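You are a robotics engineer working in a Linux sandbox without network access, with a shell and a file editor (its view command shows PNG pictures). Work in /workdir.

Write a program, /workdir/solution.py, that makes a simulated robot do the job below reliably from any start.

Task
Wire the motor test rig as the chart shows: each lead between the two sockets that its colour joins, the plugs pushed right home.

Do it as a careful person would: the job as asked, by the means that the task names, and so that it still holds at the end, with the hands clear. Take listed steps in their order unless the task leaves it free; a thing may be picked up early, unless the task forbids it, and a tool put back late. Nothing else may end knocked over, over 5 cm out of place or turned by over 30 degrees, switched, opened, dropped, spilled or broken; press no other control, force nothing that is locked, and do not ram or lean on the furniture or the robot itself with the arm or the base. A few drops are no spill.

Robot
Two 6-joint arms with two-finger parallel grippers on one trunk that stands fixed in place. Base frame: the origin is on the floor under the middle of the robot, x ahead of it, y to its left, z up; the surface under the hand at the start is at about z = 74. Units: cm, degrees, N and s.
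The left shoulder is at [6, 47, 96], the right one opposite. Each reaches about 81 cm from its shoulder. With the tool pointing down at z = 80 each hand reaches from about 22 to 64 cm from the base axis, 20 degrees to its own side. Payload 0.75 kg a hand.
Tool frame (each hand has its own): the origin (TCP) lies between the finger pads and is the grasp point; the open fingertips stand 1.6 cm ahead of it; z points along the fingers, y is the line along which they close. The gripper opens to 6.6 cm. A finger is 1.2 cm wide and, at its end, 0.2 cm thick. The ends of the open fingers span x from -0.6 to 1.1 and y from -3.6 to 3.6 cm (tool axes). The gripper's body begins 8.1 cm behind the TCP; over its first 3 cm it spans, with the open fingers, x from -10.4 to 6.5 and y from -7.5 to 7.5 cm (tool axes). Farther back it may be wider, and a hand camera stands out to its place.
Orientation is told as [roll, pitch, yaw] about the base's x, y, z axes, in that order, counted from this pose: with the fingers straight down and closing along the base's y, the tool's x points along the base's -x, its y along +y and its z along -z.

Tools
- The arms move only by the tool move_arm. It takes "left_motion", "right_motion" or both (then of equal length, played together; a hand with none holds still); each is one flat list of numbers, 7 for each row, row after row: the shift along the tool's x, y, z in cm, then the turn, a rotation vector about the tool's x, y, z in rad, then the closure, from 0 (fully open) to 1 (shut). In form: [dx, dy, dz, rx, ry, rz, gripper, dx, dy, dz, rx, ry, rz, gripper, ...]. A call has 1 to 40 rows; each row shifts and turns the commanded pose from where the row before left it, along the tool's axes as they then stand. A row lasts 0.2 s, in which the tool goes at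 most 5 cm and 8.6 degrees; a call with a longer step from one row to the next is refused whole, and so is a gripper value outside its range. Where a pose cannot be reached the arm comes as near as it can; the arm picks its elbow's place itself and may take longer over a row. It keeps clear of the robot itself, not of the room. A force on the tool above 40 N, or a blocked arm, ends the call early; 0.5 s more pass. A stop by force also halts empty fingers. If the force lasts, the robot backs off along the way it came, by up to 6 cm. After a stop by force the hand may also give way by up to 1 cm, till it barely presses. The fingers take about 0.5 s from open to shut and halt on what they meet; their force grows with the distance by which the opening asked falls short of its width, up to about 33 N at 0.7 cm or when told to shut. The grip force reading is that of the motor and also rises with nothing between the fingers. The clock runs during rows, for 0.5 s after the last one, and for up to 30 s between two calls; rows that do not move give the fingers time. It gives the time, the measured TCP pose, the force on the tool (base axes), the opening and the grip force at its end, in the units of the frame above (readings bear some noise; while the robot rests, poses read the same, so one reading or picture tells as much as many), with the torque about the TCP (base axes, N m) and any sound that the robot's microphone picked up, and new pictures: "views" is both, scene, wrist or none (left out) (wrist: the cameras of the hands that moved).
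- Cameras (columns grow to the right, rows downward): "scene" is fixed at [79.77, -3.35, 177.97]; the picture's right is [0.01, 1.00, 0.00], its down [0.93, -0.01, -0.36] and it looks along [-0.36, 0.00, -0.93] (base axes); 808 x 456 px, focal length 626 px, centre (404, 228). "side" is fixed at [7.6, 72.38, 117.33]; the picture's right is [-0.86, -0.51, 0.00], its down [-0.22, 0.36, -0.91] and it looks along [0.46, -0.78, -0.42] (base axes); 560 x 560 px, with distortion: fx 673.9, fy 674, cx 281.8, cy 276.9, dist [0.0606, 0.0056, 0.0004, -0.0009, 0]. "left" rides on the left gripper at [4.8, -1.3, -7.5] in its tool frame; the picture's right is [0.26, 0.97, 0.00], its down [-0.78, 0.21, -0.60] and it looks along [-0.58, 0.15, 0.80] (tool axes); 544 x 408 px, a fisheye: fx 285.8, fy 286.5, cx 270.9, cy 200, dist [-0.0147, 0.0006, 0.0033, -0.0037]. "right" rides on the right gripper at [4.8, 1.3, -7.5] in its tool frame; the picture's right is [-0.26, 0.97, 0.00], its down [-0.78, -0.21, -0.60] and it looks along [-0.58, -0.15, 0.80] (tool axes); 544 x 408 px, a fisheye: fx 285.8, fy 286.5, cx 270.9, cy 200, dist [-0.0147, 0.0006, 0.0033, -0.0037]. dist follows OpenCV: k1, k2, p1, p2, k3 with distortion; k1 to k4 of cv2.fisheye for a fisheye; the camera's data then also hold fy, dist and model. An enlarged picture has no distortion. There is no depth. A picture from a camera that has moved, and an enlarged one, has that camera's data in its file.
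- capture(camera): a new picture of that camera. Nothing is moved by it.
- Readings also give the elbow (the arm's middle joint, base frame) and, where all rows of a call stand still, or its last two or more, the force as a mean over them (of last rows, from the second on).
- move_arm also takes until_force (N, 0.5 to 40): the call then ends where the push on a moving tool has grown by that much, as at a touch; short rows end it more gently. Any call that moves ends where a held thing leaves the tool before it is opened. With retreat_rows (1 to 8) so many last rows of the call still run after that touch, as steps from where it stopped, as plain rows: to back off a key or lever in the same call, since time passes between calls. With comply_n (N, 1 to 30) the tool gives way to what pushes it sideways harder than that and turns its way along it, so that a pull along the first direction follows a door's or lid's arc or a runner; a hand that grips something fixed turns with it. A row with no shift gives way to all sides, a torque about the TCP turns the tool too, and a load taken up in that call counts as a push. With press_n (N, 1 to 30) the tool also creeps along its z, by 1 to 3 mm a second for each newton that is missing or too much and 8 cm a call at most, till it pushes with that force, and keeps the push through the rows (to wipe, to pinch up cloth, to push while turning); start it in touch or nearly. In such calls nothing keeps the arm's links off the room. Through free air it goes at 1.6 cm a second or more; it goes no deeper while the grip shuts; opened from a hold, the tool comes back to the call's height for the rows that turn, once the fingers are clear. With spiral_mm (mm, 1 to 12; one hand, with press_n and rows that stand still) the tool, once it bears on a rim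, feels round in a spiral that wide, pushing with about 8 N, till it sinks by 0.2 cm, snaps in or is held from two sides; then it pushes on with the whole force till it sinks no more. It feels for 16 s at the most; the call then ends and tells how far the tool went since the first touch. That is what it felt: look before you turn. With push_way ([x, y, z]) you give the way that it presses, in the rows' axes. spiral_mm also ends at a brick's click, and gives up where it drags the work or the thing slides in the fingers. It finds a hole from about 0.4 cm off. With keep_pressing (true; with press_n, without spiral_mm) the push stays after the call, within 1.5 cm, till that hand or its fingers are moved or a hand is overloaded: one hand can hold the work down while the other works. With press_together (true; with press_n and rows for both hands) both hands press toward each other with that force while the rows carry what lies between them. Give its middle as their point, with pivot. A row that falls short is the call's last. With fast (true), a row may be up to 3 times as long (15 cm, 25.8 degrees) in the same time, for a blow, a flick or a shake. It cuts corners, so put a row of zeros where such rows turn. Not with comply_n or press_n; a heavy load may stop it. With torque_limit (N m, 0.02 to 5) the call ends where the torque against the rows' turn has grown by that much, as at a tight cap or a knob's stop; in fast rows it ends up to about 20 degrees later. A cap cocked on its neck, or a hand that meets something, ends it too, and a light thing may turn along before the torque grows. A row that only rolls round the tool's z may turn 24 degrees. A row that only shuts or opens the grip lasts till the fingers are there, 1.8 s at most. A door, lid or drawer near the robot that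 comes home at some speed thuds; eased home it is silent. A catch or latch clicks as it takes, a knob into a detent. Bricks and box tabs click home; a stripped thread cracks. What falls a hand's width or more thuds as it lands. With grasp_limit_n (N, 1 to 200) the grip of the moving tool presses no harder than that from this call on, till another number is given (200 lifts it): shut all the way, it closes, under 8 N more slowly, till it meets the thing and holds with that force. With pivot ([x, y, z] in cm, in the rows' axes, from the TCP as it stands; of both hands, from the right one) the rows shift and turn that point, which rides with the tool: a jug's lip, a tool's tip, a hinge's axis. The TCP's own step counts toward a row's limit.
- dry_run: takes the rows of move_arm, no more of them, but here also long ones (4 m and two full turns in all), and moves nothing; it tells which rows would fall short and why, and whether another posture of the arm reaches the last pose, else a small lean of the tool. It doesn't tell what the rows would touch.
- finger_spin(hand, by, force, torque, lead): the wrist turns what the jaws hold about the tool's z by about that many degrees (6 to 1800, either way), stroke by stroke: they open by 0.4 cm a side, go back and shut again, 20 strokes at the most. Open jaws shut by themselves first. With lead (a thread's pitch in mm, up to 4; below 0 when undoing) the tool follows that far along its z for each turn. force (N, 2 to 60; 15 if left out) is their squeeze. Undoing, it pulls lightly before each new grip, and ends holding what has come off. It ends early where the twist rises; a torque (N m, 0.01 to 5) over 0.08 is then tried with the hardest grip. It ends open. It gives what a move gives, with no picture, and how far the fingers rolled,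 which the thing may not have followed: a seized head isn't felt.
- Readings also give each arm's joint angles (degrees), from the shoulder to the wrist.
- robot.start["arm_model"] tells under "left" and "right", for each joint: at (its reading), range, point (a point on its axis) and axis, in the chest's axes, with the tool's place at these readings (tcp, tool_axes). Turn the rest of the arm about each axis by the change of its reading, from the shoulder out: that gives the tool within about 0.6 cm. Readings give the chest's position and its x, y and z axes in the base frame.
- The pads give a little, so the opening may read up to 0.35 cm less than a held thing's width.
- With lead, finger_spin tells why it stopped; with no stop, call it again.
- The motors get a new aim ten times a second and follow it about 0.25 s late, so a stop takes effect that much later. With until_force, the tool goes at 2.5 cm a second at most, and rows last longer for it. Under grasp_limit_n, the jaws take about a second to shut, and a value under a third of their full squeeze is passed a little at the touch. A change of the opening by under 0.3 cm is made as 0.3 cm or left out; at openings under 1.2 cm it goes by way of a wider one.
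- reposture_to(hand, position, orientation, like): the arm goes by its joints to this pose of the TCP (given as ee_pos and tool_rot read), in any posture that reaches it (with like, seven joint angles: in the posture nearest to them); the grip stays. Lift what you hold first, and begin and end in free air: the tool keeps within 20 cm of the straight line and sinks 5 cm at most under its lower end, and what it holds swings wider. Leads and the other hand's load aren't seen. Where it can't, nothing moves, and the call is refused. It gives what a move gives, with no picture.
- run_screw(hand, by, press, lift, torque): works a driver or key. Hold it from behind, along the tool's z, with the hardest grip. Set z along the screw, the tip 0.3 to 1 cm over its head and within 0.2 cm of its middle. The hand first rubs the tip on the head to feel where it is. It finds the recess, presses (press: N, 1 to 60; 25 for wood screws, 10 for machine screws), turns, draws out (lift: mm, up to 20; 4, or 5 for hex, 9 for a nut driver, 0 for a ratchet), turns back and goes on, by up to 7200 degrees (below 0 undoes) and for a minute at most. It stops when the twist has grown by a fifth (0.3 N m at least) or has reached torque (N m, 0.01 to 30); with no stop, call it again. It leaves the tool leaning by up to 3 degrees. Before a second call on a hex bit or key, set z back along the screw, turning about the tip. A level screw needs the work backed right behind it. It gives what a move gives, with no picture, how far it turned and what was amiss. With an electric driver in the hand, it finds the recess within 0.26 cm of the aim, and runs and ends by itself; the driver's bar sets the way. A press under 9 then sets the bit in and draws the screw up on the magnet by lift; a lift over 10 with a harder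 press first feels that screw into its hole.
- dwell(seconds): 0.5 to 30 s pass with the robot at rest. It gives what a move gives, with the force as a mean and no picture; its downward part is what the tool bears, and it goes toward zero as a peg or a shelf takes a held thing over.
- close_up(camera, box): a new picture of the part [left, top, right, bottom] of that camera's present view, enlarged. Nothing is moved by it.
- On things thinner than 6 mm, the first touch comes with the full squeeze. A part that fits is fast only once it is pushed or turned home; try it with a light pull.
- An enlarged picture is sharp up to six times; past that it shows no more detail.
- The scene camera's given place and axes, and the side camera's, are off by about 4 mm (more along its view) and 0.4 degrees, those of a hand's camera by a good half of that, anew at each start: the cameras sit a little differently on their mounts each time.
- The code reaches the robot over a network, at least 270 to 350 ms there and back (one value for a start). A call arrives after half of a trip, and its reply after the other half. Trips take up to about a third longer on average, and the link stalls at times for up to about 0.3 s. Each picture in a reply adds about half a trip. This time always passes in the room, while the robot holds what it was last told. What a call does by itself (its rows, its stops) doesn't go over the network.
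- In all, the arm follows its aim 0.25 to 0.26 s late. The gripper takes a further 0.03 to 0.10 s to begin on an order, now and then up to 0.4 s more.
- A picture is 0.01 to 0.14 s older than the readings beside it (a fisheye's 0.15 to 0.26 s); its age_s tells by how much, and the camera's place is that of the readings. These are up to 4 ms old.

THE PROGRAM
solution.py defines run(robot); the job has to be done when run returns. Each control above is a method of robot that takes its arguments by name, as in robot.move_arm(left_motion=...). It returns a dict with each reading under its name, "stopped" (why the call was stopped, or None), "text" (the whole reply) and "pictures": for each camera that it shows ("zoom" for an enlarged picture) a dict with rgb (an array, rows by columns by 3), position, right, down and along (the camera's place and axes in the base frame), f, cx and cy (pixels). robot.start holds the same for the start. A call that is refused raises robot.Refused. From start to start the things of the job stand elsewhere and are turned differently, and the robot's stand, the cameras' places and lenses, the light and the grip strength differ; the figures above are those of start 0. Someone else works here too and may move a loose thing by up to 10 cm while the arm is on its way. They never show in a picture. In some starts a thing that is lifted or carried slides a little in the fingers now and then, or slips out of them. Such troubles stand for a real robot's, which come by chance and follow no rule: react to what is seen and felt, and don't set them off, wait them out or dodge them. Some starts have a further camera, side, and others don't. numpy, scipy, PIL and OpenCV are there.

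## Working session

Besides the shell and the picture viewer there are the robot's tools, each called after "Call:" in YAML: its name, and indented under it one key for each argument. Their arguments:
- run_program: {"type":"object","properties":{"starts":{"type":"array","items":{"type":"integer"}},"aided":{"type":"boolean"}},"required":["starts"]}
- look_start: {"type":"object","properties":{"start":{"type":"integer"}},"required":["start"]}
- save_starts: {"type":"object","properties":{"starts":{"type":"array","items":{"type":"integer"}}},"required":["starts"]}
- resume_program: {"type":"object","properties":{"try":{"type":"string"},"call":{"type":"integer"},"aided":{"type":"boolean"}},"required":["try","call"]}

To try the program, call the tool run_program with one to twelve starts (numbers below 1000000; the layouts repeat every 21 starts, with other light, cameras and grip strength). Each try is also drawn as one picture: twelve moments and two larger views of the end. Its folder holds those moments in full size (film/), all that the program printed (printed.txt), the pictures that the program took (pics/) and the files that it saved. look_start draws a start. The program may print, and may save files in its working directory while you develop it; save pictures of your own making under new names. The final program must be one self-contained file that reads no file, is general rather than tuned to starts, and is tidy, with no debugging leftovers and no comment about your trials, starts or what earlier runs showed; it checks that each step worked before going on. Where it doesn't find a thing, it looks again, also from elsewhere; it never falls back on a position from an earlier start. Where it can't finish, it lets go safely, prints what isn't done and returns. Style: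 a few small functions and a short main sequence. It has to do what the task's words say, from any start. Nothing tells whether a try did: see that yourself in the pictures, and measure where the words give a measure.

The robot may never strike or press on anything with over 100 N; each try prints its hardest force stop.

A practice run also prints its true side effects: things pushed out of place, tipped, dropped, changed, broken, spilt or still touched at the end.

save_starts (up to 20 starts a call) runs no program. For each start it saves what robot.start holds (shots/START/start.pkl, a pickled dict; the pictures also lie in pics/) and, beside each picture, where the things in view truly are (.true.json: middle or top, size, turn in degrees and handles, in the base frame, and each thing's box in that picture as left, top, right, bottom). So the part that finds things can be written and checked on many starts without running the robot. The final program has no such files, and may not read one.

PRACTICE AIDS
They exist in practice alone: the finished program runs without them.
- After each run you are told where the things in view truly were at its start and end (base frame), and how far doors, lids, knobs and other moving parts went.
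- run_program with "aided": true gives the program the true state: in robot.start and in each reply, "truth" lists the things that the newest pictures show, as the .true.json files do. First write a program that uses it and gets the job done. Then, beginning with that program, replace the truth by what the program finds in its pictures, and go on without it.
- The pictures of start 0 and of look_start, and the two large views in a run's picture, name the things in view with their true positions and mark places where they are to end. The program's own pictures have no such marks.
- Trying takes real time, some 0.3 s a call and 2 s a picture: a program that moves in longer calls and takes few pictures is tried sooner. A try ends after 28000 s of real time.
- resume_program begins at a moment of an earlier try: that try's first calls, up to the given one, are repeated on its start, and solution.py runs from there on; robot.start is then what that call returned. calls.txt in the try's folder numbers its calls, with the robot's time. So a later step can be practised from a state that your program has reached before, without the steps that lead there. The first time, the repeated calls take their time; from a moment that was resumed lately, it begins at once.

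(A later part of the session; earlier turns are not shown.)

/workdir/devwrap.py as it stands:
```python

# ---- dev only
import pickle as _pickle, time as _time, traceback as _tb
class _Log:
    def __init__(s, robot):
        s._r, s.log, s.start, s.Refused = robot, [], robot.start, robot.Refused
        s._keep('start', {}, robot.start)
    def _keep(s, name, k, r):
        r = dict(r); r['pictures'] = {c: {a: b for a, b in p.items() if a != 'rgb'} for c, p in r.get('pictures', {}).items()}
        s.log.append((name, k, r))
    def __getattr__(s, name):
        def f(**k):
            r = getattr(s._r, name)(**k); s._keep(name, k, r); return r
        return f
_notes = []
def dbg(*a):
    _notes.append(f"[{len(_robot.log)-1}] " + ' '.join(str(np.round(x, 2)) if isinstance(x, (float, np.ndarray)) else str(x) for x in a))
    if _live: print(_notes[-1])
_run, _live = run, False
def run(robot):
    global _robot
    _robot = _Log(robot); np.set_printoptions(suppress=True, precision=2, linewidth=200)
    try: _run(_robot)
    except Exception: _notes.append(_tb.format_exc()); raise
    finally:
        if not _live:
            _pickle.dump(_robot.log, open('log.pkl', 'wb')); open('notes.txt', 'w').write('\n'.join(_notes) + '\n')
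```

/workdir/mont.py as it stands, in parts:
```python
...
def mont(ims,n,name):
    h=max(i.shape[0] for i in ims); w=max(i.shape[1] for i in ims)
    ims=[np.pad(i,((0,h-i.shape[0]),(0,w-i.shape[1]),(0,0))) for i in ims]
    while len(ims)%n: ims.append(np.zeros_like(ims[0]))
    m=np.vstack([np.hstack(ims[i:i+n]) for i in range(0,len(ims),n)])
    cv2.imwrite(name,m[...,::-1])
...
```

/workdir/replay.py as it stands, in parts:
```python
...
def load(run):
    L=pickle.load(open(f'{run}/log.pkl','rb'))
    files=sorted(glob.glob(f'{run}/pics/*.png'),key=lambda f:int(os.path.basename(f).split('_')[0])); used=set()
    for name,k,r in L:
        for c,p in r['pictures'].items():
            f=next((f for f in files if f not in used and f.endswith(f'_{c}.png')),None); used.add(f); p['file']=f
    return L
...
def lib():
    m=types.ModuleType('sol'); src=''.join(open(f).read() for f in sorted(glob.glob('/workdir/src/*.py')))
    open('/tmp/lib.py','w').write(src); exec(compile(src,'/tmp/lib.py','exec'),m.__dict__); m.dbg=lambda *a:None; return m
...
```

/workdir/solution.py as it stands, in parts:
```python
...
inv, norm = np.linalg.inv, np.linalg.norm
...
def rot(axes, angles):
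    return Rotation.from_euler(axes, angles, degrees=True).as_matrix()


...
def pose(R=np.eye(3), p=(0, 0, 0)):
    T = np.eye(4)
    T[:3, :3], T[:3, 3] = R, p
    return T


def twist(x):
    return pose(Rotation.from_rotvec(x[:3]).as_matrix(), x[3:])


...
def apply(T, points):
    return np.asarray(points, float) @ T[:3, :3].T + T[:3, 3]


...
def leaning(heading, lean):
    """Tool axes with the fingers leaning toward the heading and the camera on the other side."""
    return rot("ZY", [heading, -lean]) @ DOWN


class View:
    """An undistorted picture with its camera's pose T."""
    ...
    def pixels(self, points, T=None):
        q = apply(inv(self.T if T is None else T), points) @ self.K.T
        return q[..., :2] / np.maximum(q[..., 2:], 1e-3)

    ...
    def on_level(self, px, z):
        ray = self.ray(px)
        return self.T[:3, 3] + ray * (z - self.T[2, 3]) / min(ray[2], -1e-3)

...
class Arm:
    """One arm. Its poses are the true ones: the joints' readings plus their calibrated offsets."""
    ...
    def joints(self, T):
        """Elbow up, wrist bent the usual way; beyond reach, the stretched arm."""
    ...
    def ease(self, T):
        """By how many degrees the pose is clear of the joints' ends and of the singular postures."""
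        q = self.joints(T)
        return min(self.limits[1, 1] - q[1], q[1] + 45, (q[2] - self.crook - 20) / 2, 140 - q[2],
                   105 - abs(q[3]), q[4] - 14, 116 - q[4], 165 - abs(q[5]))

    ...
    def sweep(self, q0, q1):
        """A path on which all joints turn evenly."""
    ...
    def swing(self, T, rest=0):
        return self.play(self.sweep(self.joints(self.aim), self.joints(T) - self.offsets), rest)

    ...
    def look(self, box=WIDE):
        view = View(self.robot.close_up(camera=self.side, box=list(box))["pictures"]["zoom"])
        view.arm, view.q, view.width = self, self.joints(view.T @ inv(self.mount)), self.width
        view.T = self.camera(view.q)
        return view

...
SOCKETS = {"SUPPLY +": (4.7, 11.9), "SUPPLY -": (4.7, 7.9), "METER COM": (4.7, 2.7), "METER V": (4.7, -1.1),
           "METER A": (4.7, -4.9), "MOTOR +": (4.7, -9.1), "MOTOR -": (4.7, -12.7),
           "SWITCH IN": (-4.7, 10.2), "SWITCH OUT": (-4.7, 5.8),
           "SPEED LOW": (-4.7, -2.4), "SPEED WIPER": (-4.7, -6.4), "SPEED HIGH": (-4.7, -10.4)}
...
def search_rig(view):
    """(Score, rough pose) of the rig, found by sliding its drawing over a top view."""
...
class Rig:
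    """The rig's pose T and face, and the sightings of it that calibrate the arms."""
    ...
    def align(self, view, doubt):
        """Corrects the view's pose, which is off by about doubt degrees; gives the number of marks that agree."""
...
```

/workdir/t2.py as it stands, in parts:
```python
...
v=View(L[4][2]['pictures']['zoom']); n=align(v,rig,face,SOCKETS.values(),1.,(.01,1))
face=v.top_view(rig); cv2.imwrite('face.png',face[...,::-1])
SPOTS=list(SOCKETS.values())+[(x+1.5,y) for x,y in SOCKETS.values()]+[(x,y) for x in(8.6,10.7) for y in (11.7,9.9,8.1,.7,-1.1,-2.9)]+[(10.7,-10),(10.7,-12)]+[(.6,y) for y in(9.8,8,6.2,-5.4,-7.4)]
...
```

View /workdir/v/m.png

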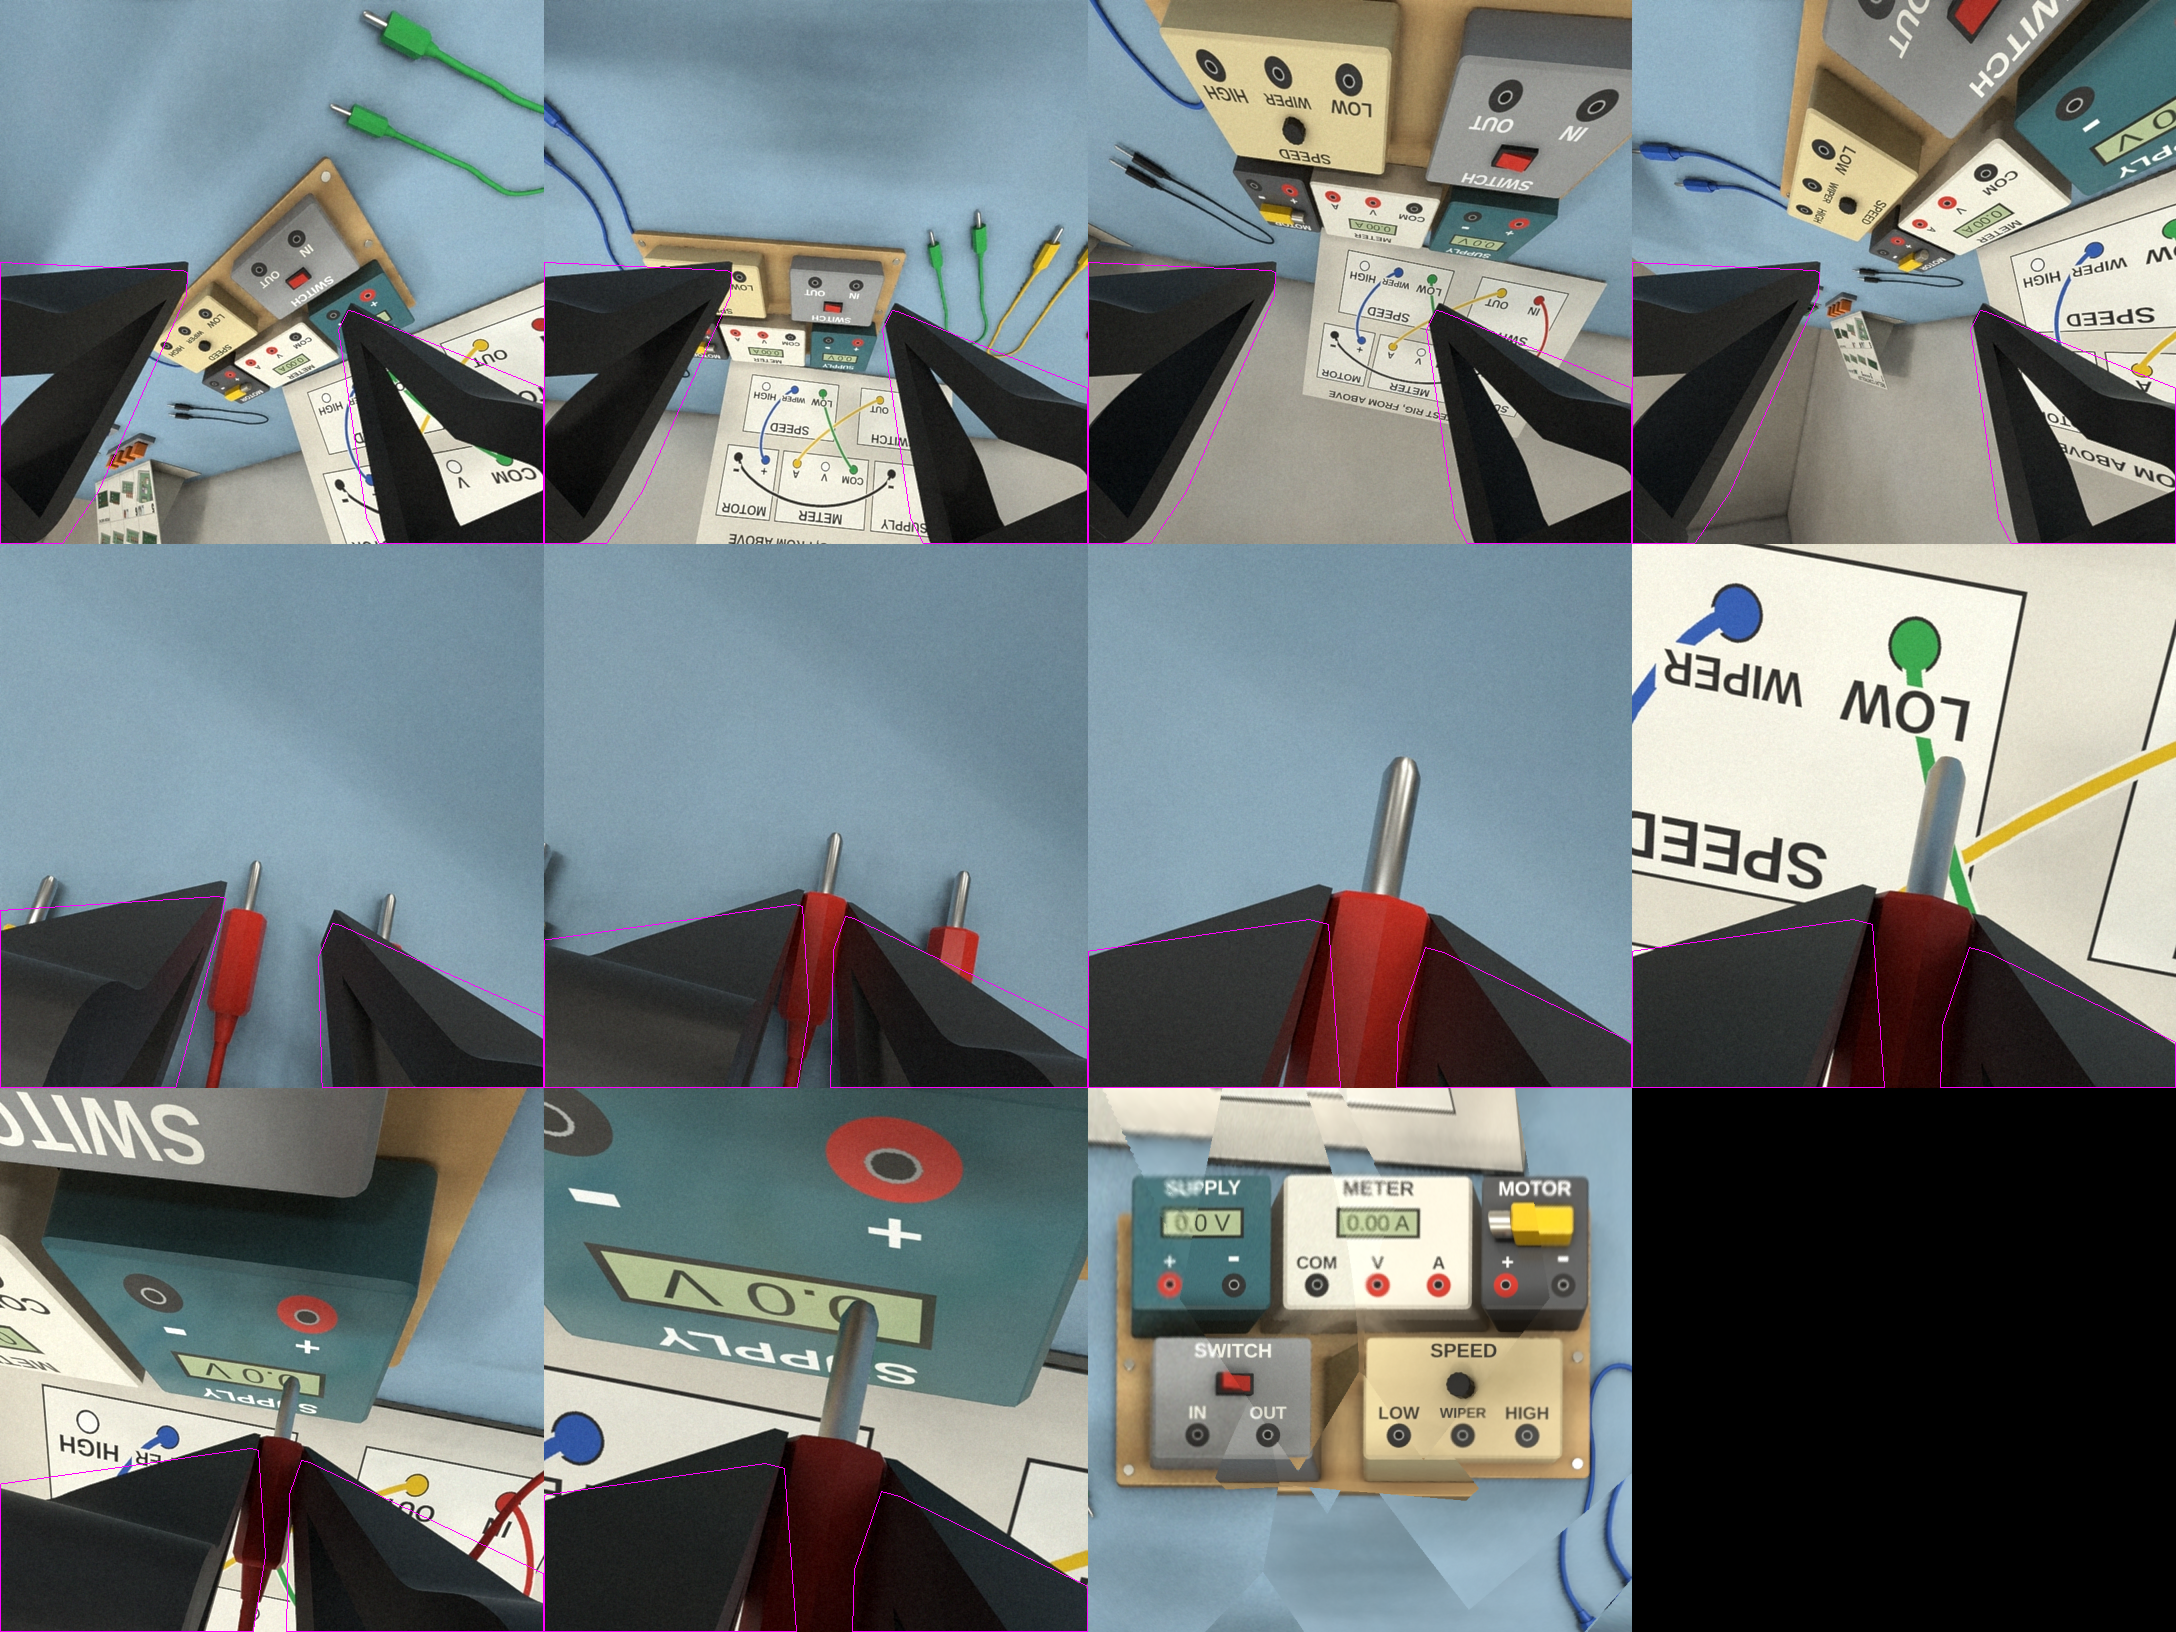

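```bash
cd /workdir; cat > t4.py <<'E'
from replay import *
import json,mont
m=lib()
face=cv2.imread('face.png')[...,::-1].copy()
res={}
for i in range(40):
    s=mont.load(i); v=m.View(s['pictures']['scene'])
    if v.T[2,3]<150: continue
    th=[t for t in json.load(open(f'shots/{i}/pics/000_scene.true.json'))['things'] if t['name'].endswith('plug') and 'box' in t and t['size'][2]==5.3]
    P=np.array([t['centre'] for t in th]); B=np.array([t['box'] for t in th],float); c=(B[:,:2]+B[:,2:])/2
    D=np.array([m.rot('Z',t['yaw']-90)[:,0] for t in th]); P=P-0.06*D; P[:,2]=74.55
    sp=np.repeat([.007,.4],3)
    r=m.least_squares(lambda x:np.r_[(v.pixels(P,v.T@m.twist(x))-c).ravel()/.4,x/sp],np.zeros(6),loss='cauchy',x_scale=sp)
    v.T=v.T@m.twist(r.x); T0=v.T
    rig=m.Rig(m.search_rig(v)[1],[]); rig.face=face; rig.marks=m.MARKS
    n=rig.align(v,.5)
    if n>15:
        px=v.pixels(m.apply(rig.T,[[0,0,0],[0,10,0],[0,-10,0]])); v.T=T0
        a,b,c=[v.on_level(p,78) for p in px]
        print(i,n,np.median(np.abs(r.fun[:-6])).round(2),a[:2],round(m.norm(b-c),2),'|',end=' ')
E
python3 t4.py
cat > e6.py <<'E'
def run(robot):
    arms = [Arm(robot, s) for s in ("left", "right")]
    score, T = search_rig(View(robot.start["pictures"]["scene"]))
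    rng=np.random.default_rng(1)
    for arm in arms:
        arm.swing(pose(leaning(0, 0), (28, 35 * arm.sign, 100)))
    for arm in arms:
        goals=[]
        while len(goals)<26:
            lean=[-42,-42,-25,-10,10,30,50][len(goals)%7]
            R=leaning(rng.uniform(-110,110),lean)@rot('X',rng.uniform(-15,15))
            G=pose(R,(rng.uniform(30,56),T[1,3]+rng.uniform(-25,25),rng.uniform(83,98)))
            cam=inv(G@arm.mount)
            q=apply(cam,apply(T,[(x,y,0) for x,y in SOCKETS.values()]))
            u,v=q[:,0]/q[:,2],q[:,1]/q[:,2]
            vis=(q[:,2]>0)&(abs(u)<.8)&(v>-.9)&(v<.5)&((v<-.28)|(abs(u)<.28))
            if arm.ease(G)>3 and vis.sum()>=8 and apply(G,(-11,0,-11))[0]<64 and G[1,3]*arm.sign>-14: goals.append(G)
        goals.sort(key=lambda G:arm.joints(G)[5])
        for G in goals:
            a,b=arm.joints(arm.aim),arm.joints(G)
            if min(P[2,3] for P in arm.sweep(a,b))<83: continue
            arm.swing(G,2); arm.look()
        arm.swing(pose(leaning(0, 0), (28, 35 * arm.sign, 100)))
E
cat src/*.py e6.py devwrap.py > solution.py
```

```text
0 43 0.49 [ 49.11 -10.29] 20.02 | 1 38 0.42 [49.25 -5.26] 19.99 | 2 41 0.58 [ 49.48 -10.15] 20.0 | 3 43 0.38 [49.11 -5.19] 20.01 | 4 40 0.36 [ 49.41 -10.07] 20.01 | 5 42 0.32 [49.1  -5.24] 20.0 | 6 42 0.56 [49.46 -5.07] 20.05 | 7 37 0.29 [49.47 -5.09] 20.0 | 8 40 0.6 [49.09 -0.16] 19.9 | 9 38 0.3 [ 49.18 -15.3 ] 20.0 | 11 39 0.44 [49.4  -4.99] 20.0 | 12 29 0.45 [ 49.17 -10.27] 19.99 | 13 43 0.42 [49.1  -5.14] 20.0 | 14 41 0.5 [49.47 -5.06] 20.01 | 15 43 0.25 [ 49.17 -10.21] 20.04 | 16 32 0.57 [ 49.17 -10.27] 20.01 | 17 43 0.3 [49.14 -5.26] 20.0 | 18 32 0.36 [ 49.17 -10.22] 20.0 | 19 38 0.39 [49.15 -5.29] 20.0 | 20 43 0.31 [49.13 -5.24] 20.0 | 22 33 0.55 [49.09 -5.1 ] 20.01 | 23 40 0.8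 [ 49.44 -10.06] 20.0 | 24 42 0.54 [49.44 -5.03] 20.01 | 25 40 0.51 [ 49.43 -10.08] 20.0 | 26 38 0.38 [49.39 -4.98] 20.01 | 29 40 0.65 [49.44 -0.02] 20.0 | 31 41 0.42 [49.45  5.  ] 20.01 | 32 42 0.43 [49.37 -5.04] 20.01 | 33 38 0.53 [ 49.16 -10.21] 20.0 | 34 42 0.34 [49.43 -5.08] 19.99 | 36 41 0.63 [ 49.46 -10.2 ] 20.05 | 37 36 0.8 [ 49.45 -10.15] 19.99 | 38 41 0.34 [49.49 -5.13] 20.02 | 39 38 0.44 [ 49.21 -10.25] 20.0 | 
```

Call:
run_program:
  starts: [0,3,9,29]

```text
start 0: the program ran to its end; ended at 172 s after 108 calls; force stops 0; side effects: none; picture: runs/008_start0/film.png
truly, at the start (base frame, cm): red lead middle [46.6, 34.1, 74.2]; red plug middle [35.5, 32.4, 74.6], turned -71.0 degrees; red plug middle [36.9, 28.4, 74.6], turned -71.0 degrees; yellow lead middle [51.6, 23.9, 74.2]; yellow plug middle [40.3, 23.7, 74.6], turned -78.0 degrees; yellow plug middle [41.2, 19.6, 74.6], turned -78.0 degrees; green lead middle [50.5, 15.7, 74.2]; green plug middle [40.0, 11.9, 74.6], turned -59.0 degrees; green plug middle [42.2, 8.3, 74.6], turned -59.0 degrees; blue lead middle [43.0, -27.3, 74.2]; blue plug middle [31.6, -27.7, 74.6], turned -55.0 degrees; blue plug middle [34.0, -31.1, 74.6], turned -55.0 degrees; black lead middle [68.2, -35.3, 74.2]; black plug middle [57.9, -39.7, 74.6], turned -56.0 degrees; black plug middle [60.2, -43.2, 74.6], turned -56.0 degrees; wiring chart middle [77.0, 0.8, 87.3], turned -94.0 degrees
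truly, at the end (base frame, cm): red lead middle [46.6, 34.1, 74.2]; red plug middle [35.5, 32.4, 74.6], turned -71.0 degrees; red plug middle [36.9, 28.4, 74.6], turned -71.0 degrees; yellow lead middle [51.6, 23.9, 74.2]; yellow plug middle [40.3, 23.7, 74.6], turned -78.0 degrees; yellow plug middle [41.2, 19.6, 74.6], turned -78.0 degrees; green lead middle [50.5, 15.7, 74.2]; green plug middle [40.0, 11.9, 74.6], turned -59.0 degrees; green plug middle [42.2, 8.3, 74.6], turned -59.0 degrees; blue lead middle [43.0, -27.3, 74.2]; blue plug middle [31.6, -27.7, 74.6], turned -55.0 degrees; blue plug middle [34.0, -31.1, 74.6], turned -55.0 degrees; black lead middle [68.2, -35.3, 74.2]; black plug middle [57.9, -39.7, 74.6], turned -56.0 degrees; black plug middle [60.2, -43.2, 74.6], turned -56.0 degrees; green terminal plug middle [45.5, -62.3, 75.6], turned -90.0 degrees

start 3: the program ran to its end; ended at 179 s after 108 calls; force stops 0; side effects: none; picture: runs/008_start3/film.png
truly, at the start (base frame, cm): red lead middle [61.9, 30.9, 74.2]; red plug middle [52.1, 35.9, 74.6], turned -111.0 degrees; red plug middle [50.5, 32.0, 74.6], turned -104.0 degrees; yellow lead middle [45.7, 22.4, 74.2]; yellow plug middle [35.1, 17.9, 74.6], turned -56.0 degrees; yellow plug middle [37.7, 14.7, 74.6], turned -56.0 degrees; green lead middle [54.1, 24.1, 74.3]; green plug middle [43.2, 22.2, 74.6], turned -67.0 degrees; green plug middle [44.5, 18.0, 74.6], turned -68.0 degrees; blue lead middle [61.4, -27.0, 74.2]; blue plug middle [52.5, -24.9, 74.6], turned -77.0 degrees; blue plug middle [53.4, -29.0, 74.6], turned -77.0 degrees; black lead middle [56.5, -46.5, 74.2]; black plug middle [48.6, -38.6, 74.6], turned -124.0 degrees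; black plug middle [46.2, -42.1, 74.6], turned -124.0 degrees; wiring chart middle [77.6, -7.8, 87.3], turned -99.0 degrees
truly, at the end (base frame, cm): red lead middle [61.9, 30.9, 74.2]; red plug middle [52.1, 35.9, 74.6], turned -111.0 degrees; red plug middle [50.5, 32.0, 74.6], turned -104.0 degrees; yellow lead middle [45.7, 22.4, 74.2]; yellow plug middle [35.1, 17.9, 74.6], turned -56.0 degrees; yellow plug middle [37.7, 14.7, 74.6], turned -56.0 degrees; green lead middle [54.1, 24.1, 74.3]; green plug middle [43.2, 22.2, 74.6], turned -67.0 degrees; green plug middle [44.5, 18.0, 74.6], turned -68.0 degrees; blue lead middle [61.4, -27.0, 74.2]; blue plug middle [52.5, -24.9, 74.6], turned -77.0 degrees; blue plug middle [53.4, -29.0, 74.6], turned -77.0 degrees; black lead middle [56.5, -46.5, 74.2]; black plug middle [48.6, -38.6, 74.6], turned -124.0 degrees; black plug middle [46.2, -42.1, 74.6], turned -124.0 degrees; green terminal plug middle [45.5, -57.3, 75.6], turned -90.0 degrees

start 9: the program ran to its end; ended at 170 s after 108 calls; force stops 0; side effects: none; picture: runs/008_start9/film.png
truly, at the start (base frame, cm): red lead middle [60.7, 28.1, 74.2]; red plug middle [49.7, 30.5, 74.6], turned -91.0 degrees; red plug middle [49.6, 26.3, 74.6], turned -91.0 degrees; yellow lead middle [53.9, 15.6, 74.2]; yellow plug middle [42.7, 16.5, 74.6], turned -84.0 degrees; yellow plug middle [43.2, 12.3, 74.6], turned -84.0 degrees; green lead middle [58.8, 7.9, 74.2]; green plug middle [47.6, 8.4, 74.6], turned -82.0 degrees; green plug middle [48.2, 4.2, 74.6], turned -82.0 degrees; blue lead middle [62.4, -36.4, 74.3]; blue plug middle [53.9, -32.9, 74.6], turned -90.0 degrees; blue plug middle [53.9, -37.1, 74.6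], turned -90.0 degrees; black lead middle [53.3, -48.7, 74.2]; black plug middle [42.3, -46.7, 74.6], turned -90.0 degrees; black plug middle [42.3, -50.8, 74.6], turned -90.0 degrees
truly, at the end (base frame, cm): red lead middle [60.7, 28.1, 74.2]; red plug middle [49.7, 30.5, 74.6], turned -91.0 degrees; red plug middle [49.6, 26.3, 74.6], turned -91.0 degrees; yellow lead middle [53.9, 15.6, 74.2]; yellow plug middle [42.7, 16.5, 74.6], turned -84.0 degrees; yellow plug middle [43.2, 12.3, 74.6], turned -84.0 degrees; green lead middle [58.8, 7.9, 74.2]; green plug middle [47.6, 8.4, 74.6], turned -82.0 degrees; green plug middle [48.2, 4.2, 74.6], turned -82.0 degrees; blue lead middle [62.4, -36.4, 74.3]; blue plug middle [53.9, -32.9, 74.6], turned -90.0 degrees; blue plug middle [53.9, -37.1, 74.6], turned -90.0 degrees; black lead middle [53.3, -48.7, 74.2]; black plug middle [42.3, -46.7, 74.6], turned -90.0 degrees; black plug middle [42.3, -50.8, 74.6], turned -90.0 degrees; green terminal plug middle [45.5, -67.3, 75.6], turned -90.0 degrees

start 29: the program ran to its end; ended at 178 s after 108 calls; force stops 0; side effects: none; picture: runs/008_start29/film.png
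truly, at the start (base frame, cm): red lead middle [47.2, 37.2, 74.2]; red plug middle [36.7, 33.3, 74.6], turned -59.0 degrees; red plug middle [38.8, 29.7, 74.6], turned -59.0 degrees; yellow lead middle [63.0, 27.8, 74.2]; yellow plug middle [52.5, 31.7, 74.6], turned -100.0 degrees; yellow plug middle [51.8, 27.5, 74.6], turned -100.0 degrees; green lead middle [60.5, 21.6, 74.2]; green plug middle [49.6, 24.2, 74.6], turned -92.0 degrees; green plug middle [49.4, 20.0, 74.6], turned -92.0 degrees; blue lead middle [49.8, -23.4, 74.2]; blue plug middle [39.1, -20.0, 74.6], turned -97.0 degrees; blue plug middle [38.6, -24.2, 74.6], turned -97.0 degrees; black lead middle [63.8, -39.7, 74.2]; black plug middle [55.2, -32.6, 74.6], turned -119.0 degrees; black plug middle [53.2, -36.3, 74.6], turned -119.0 degrees; green terminal plug middle [45.5, -52.3, 75.6], turned -90.0 degrees
truly, at the end (base frame, cm): red lead middle [47.2, 37.2, 74.2]; red plug middle [36.7, 33.3, 74.6], turned -59.0 degrees; red plug middle [38.8, 29.7, 74.6], turned -59.0 degrees; yellow lead middle [63.0, 27.8, 74.2]; yellow plug middle [52.5, 31.7, 74.6], turned -100.0 degrees; yellow plug middle [51.8, 27.5, 74.6], turned -100.0 degrees; green lead middle [60.5, 21.6, 74.2]; green plug middle [49.6, 24.2, 74.6], turned -92.0 degrees; green plug middle [49.4, 20.0, 74.6], turned -92.0 degrees; blue lead middle [49.8, -23.4, 74.2]; blue plug middle [39.1, -20.0, 74.6], turned -97.0 degrees; blue plug middle [38.6, -24.2, 74.6], turned -97.0 degrees; black lead middle [63.8, -39.7, 74.2]; black plug middle [55.2, -32.6, 74.6], turned -119.0 degrees; black plug middle [53.2, -36.3, 74.6], turned -119.0 degrees; green terminal plug middle [45.5, -52.3, 75.6], turned -90.0 degrees
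```

```bash
cd /workdir && ls && cat src/a_base.py src/b_arm.py
```

```text
cal.pkl
devlib.py
devwrap.py
e1.py
e2.py
e3.py
e4.py
e5.py
e6.py
face.png
geo.py
kin.py
last.sh
m.py
mont.py
pics
replay.py
runs
shots
solution.py
src
start0
stats.py
t1.py
t2.py
t3.py
t4.py
v
vis.py
"""Wires the motor test rig as its chart shows.

The rig serves as the target on which both arms are calibrated. A plug is taken off the table with
the hand leaning over its cord, so that the hand, leaning the other way, holds it upright. A plug
that can't be taken so where it lies is first laid out in front of the rig.
Lengths are in cm, angles in degrees; poses are 4 x 4 matrices in the base frame.
"""
import itertools

import cv2
import numpy as np
from scipy.optimize import least_squares
from scipy.spatial.transform import Rotation

TABLE, DECK = 74.0, 78.0  # heights of the table and of the modules' tops
UP = np.array([0.0, 0.0, 1.0])


class Setback(Exception):
    """A step didn't work; the plug is looked for and tried anew."""


# ---------------------------------------------------------------- geometry

inv, norm = np.linalg.inv, np.linalg.norm


def unit(v):
    return v / norm(v, axis=-1, keepdims=True)


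def rot(axes, angles):
    return Rotation.from_euler(axes, angles, degrees=True).as_matrix()


def rotvec(T):
    return Rotation.from_matrix(T[:3, :3]).as_rotvec()


def pose(R=np.eye(3), p=(0, 0, 0)):
    T = np.eye(4)
    T[:3, :3], T[:3, 3] = R, p
    return T


def twist(x):
    return pose(Rotation.from_rotvec(x[:3]).as_matrix(), x[3:])


def shifted(T, by):
    return pose(p=by) @ T


def apply(T, points):
    return np.asarray(points, float) @ T[:3, :3].T + T[:3, 3]


def inside(x, y, box, margin=0.0):
    return (x > box[0] - margin) & (x < box[1] + margin) & (y > box[2] - margin) & (y < box[3] + margin)


DOWN = np.diag([-1.0, 1.0, -1.0])


def leaning(heading, lean):
    """Tool axes with the fingers leaning toward the heading and the camera on the other side."""
    return rot("ZY", [heading, -lean]) @ DOWN


class View:
    """An undistorted picture with its camera's pose T."""

    def __init__(self, pic):
        u, _, v = np.linalg.svd(np.column_stack([pic["right"], pic["down"], pic["along"]]))
        self.rgb, self.size = pic["rgb"], pic["rgb"].shape[1::-1]
        self.T = pose(u @ v, pic["position"])
        self.K = np.array([[pic["f"], 0, pic["cx"] - .5], [0, pic["f"], pic["cy"] - .5], [0, 0, 1]])

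    def pixels(self, points, T=None):
        q = apply(inv(self.T if T is None else T), points) @ self.K.T
        return q[..., :2] / np.maximum(q[..., 2:], 1e-3)

    def ray(self, px):
        return unit(self.T[:3, :3] @ inv(self.K) @ np.r_[px, 1])

    def on_level(self, px, z):
        ray = self.ray(px)
        return self.T[:3, 3] + ray * (z - self.T[2, 3]) / min(ray[2], -1e-3)

    def homography(self, plane, scale, half):
        """From the pixels of a top view of the plane to those of the picture."""
        to_plane = np.array([[0, -1 / scale, half], [-1 / scale, 0, half], [0, 0, 1]])
        return self.K @ (inv(self.T) @ plane)[:3, [0, 1, 3]] @ to_plane

    def top_view(self, plane, scale, half, image=None):
        return cv2.warpPerspective(self.rgb if image is None else image, self.homography(plane, scale, half),
                                   (2 * half * scale,) * 2, flags=cv2.INTER_LINEAR | cv2.WARP_INVERSE_MAP)


def grid(scale, half):
    """The x and y of a top view's pixels."""
    return half - np.mgrid[:2 * half * scale, :2 * half * scale] / scale


# ---------------------------------------------------------------- the arms

WRIST_AXES = rot("Y", -90) @ DOWN
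WIDE, NEAR = (70, 0, 474, 330), (130, 0, 410, 240)  # parts of a hand camera's view


class Arm:
    """One arm. Its poses are the true ones: the joints' readings plus their calibrated offsets."""

    def __init__(self, robot, side):
        self.robot, self.side, self.sign = robot, side, 1 if side == "left" else -1
        model = robot.start["arm_model"][side]
        shoulder, elbow, wrist, tcp = np.array([*(model["point"][i] for i in (1, 3, 5)), model["tcp"]])
        self.shoulder = shoulder + robot.start["chest position"]
        self.links = norm([elbow - shoulder, wrist - elbow, tcp - wrist], axis=1)
        self.crook = np.degrees(np.arccos(unit(elbow - shoulder)[2])) - model["at"][1]
        self.limits = np.array(model["range"])[[0, 1, 3, 4, 5, 6]]
        self.offsets, self.mount_error, self.grip = np.zeros(6), np.zeros(6), 0.0
        self.take_in(robot.start)
        self.aim = self.reading
        self.mount = inv(self.reading) @ View(robot.start["pictures"][side]).T

    def take_in(self, reply):
        self.reading = pose(rot("xyz", reply[self.side + "_tool_rot"]) @ DOWN, reply[self.side + "_ee_pos"])
        self.width = reply[self.side + "_gripper_width"]
        self.force = np.array(reply[self.side + "_wrist_force"])

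    def forward(self, q):
        upper, fore = rot("ZY", [q[0], q[1] + self.crook - 90]), rot("ZY", [q[0], q[1] + q[2] - 90])
        R = fore @ rot("XYX", q[3:]) @ WRIST_AXES
        return pose(R, self.shoulder + self.links @ [upper[:, 0], fore[:, 0], R[:, 2]])

    def joints(self, T):
        """Elbow up, wrist bent the usual way; beyond reach, the stretched arm."""
        upper, fore, hand = self.links
        w = T[:3, 3] - hand * T[:3, 2] - self.shoulder
        r = norm(w)
        a, b = np.degrees(np.arccos(np.clip([(upper ** 2 + r * r - fore ** 2) / (2 * upper * r),
                                             (fore ** 2 + r * r - upper ** 2) / (2 * fore * r)], -1, 1)))
        heading, rise = np.degrees([np.arctan2(w[1], w[0]), np.arcsin(w[2] / r)])
        M = rot("ZY", [heading, b - rise]).T @ T[:3, :3] @ WRIST_AXES.T
        wrist = np.arctan2(M[1, 0], -M[2, 0]), np.arccos(np.clip(M[0, 0], -1, 1)), np.arctan2(M[0, 1], M[0, 2])
        return np.r_[heading, 90 - rise - a - self.crook, a + b + self.crook, np.degrees(wrist)]

    def ease(self, T):
        """By how many degrees the pose is clear of the joints' ends and of the singular postures."""
        q = self.joints(T)
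        return min(self.limits[1, 1] - q[1], q[1] + 45, (q[2] - self.crook - 20) / 2, 140 - q[2],
                   105 - abs(q[3]), q[4] - 14, 116 - q[4], 165 - abs(q[5]))

    @property
    def tool(self):
        return self.forward(self.joints(self.reading) + self.offsets)

    def as_read(self, T):
        return self.forward(self.joints(T) - self.offsets)

    def play(self, path, rest=0, **options):
        """Runs the commanded pose along the path; tells whether it got to the end."""
        steps = [inv(a) @ b for a, b in zip([self.aim] + path, path)] + [np.eye(4)] * rest
        self.aim = path[-1] if path else self.aim
        for first in range(0, len(steps), 40):
            rows = [float(v) for s in steps[first:first + 40] for v in (*s[:3, 3], *rotvec(s), self.grip)]
            self.reply = self.robot.move_arm(**{self.side + "_motion": rows}, **options)
            self.take_in(self.reply)
            if self.reply["stopped"] or "out of reach" in self.reply["text"]:
                self.aim = self.reading
                return False
        return True

    def line(self, goal, step):
        """A straight path of commanded poses."""
        turn, shift = rotvec(inv(self.aim) @ goal), goal[:3, 3] - self.aim[:3, 3]
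        n = int(max(norm(shift) / step, norm(turn) / .12)) + 1
        return [shifted(self.aim @ twist(np.r_[turn * t, 0, 0, 0]), shift * t) for t in np.arange(1, n + 1) / n]

    def sweep(self, q0, q1):
        """A path on which all joints turn evenly."""
        n = int(np.abs(q1 - q0).max() / 9) + 1
        while True:
            path = [self.forward(q) for q in np.linspace(q0, q1, n + 1)]
            steps = [inv(a) @ b for a, b in zip(path, path[1:])]
            excess = max(max(norm(s[:3, 3]) / 3.5, norm(rotvec(s)) / .14) for s in steps)
            if excess <= 1:
                return path[1:]
            n = int(n * excess) + 1

    def swing(self, T, rest=0):
        return self.play(self.sweep(self.joints(self.aim), self.joints(T) - self.offsets), rest)

    def slide(self, T, step=2.0, rest=0, **options):
        return self.play(self.line(self.as_read(T), step), rest, **options)

    def nudge(self, by, step=1.0, rest=0, **options):
        return self.play(self.line(shifted(self.aim, by), step), rest, **options)

    def open_to(self, width, rest=2):
        self.grip = float(np.clip(1 - width / 6.6, 0, 1))
        self.play([], rest)

    def look(self, box=WIDE):
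        view = View(self.robot.close_up(camera=self.side, box=list(box))["pictures"]["zoom"])
        view.arm, view.q, view.width = self, self.joints(view.T @ inv(self.mount)), self.width
        view.T = self.camera(view.q)
        return view

    def camera(self, q):
        return self.forward(q + self.offsets) @ self.mount @ twist(self.mount_error)
```

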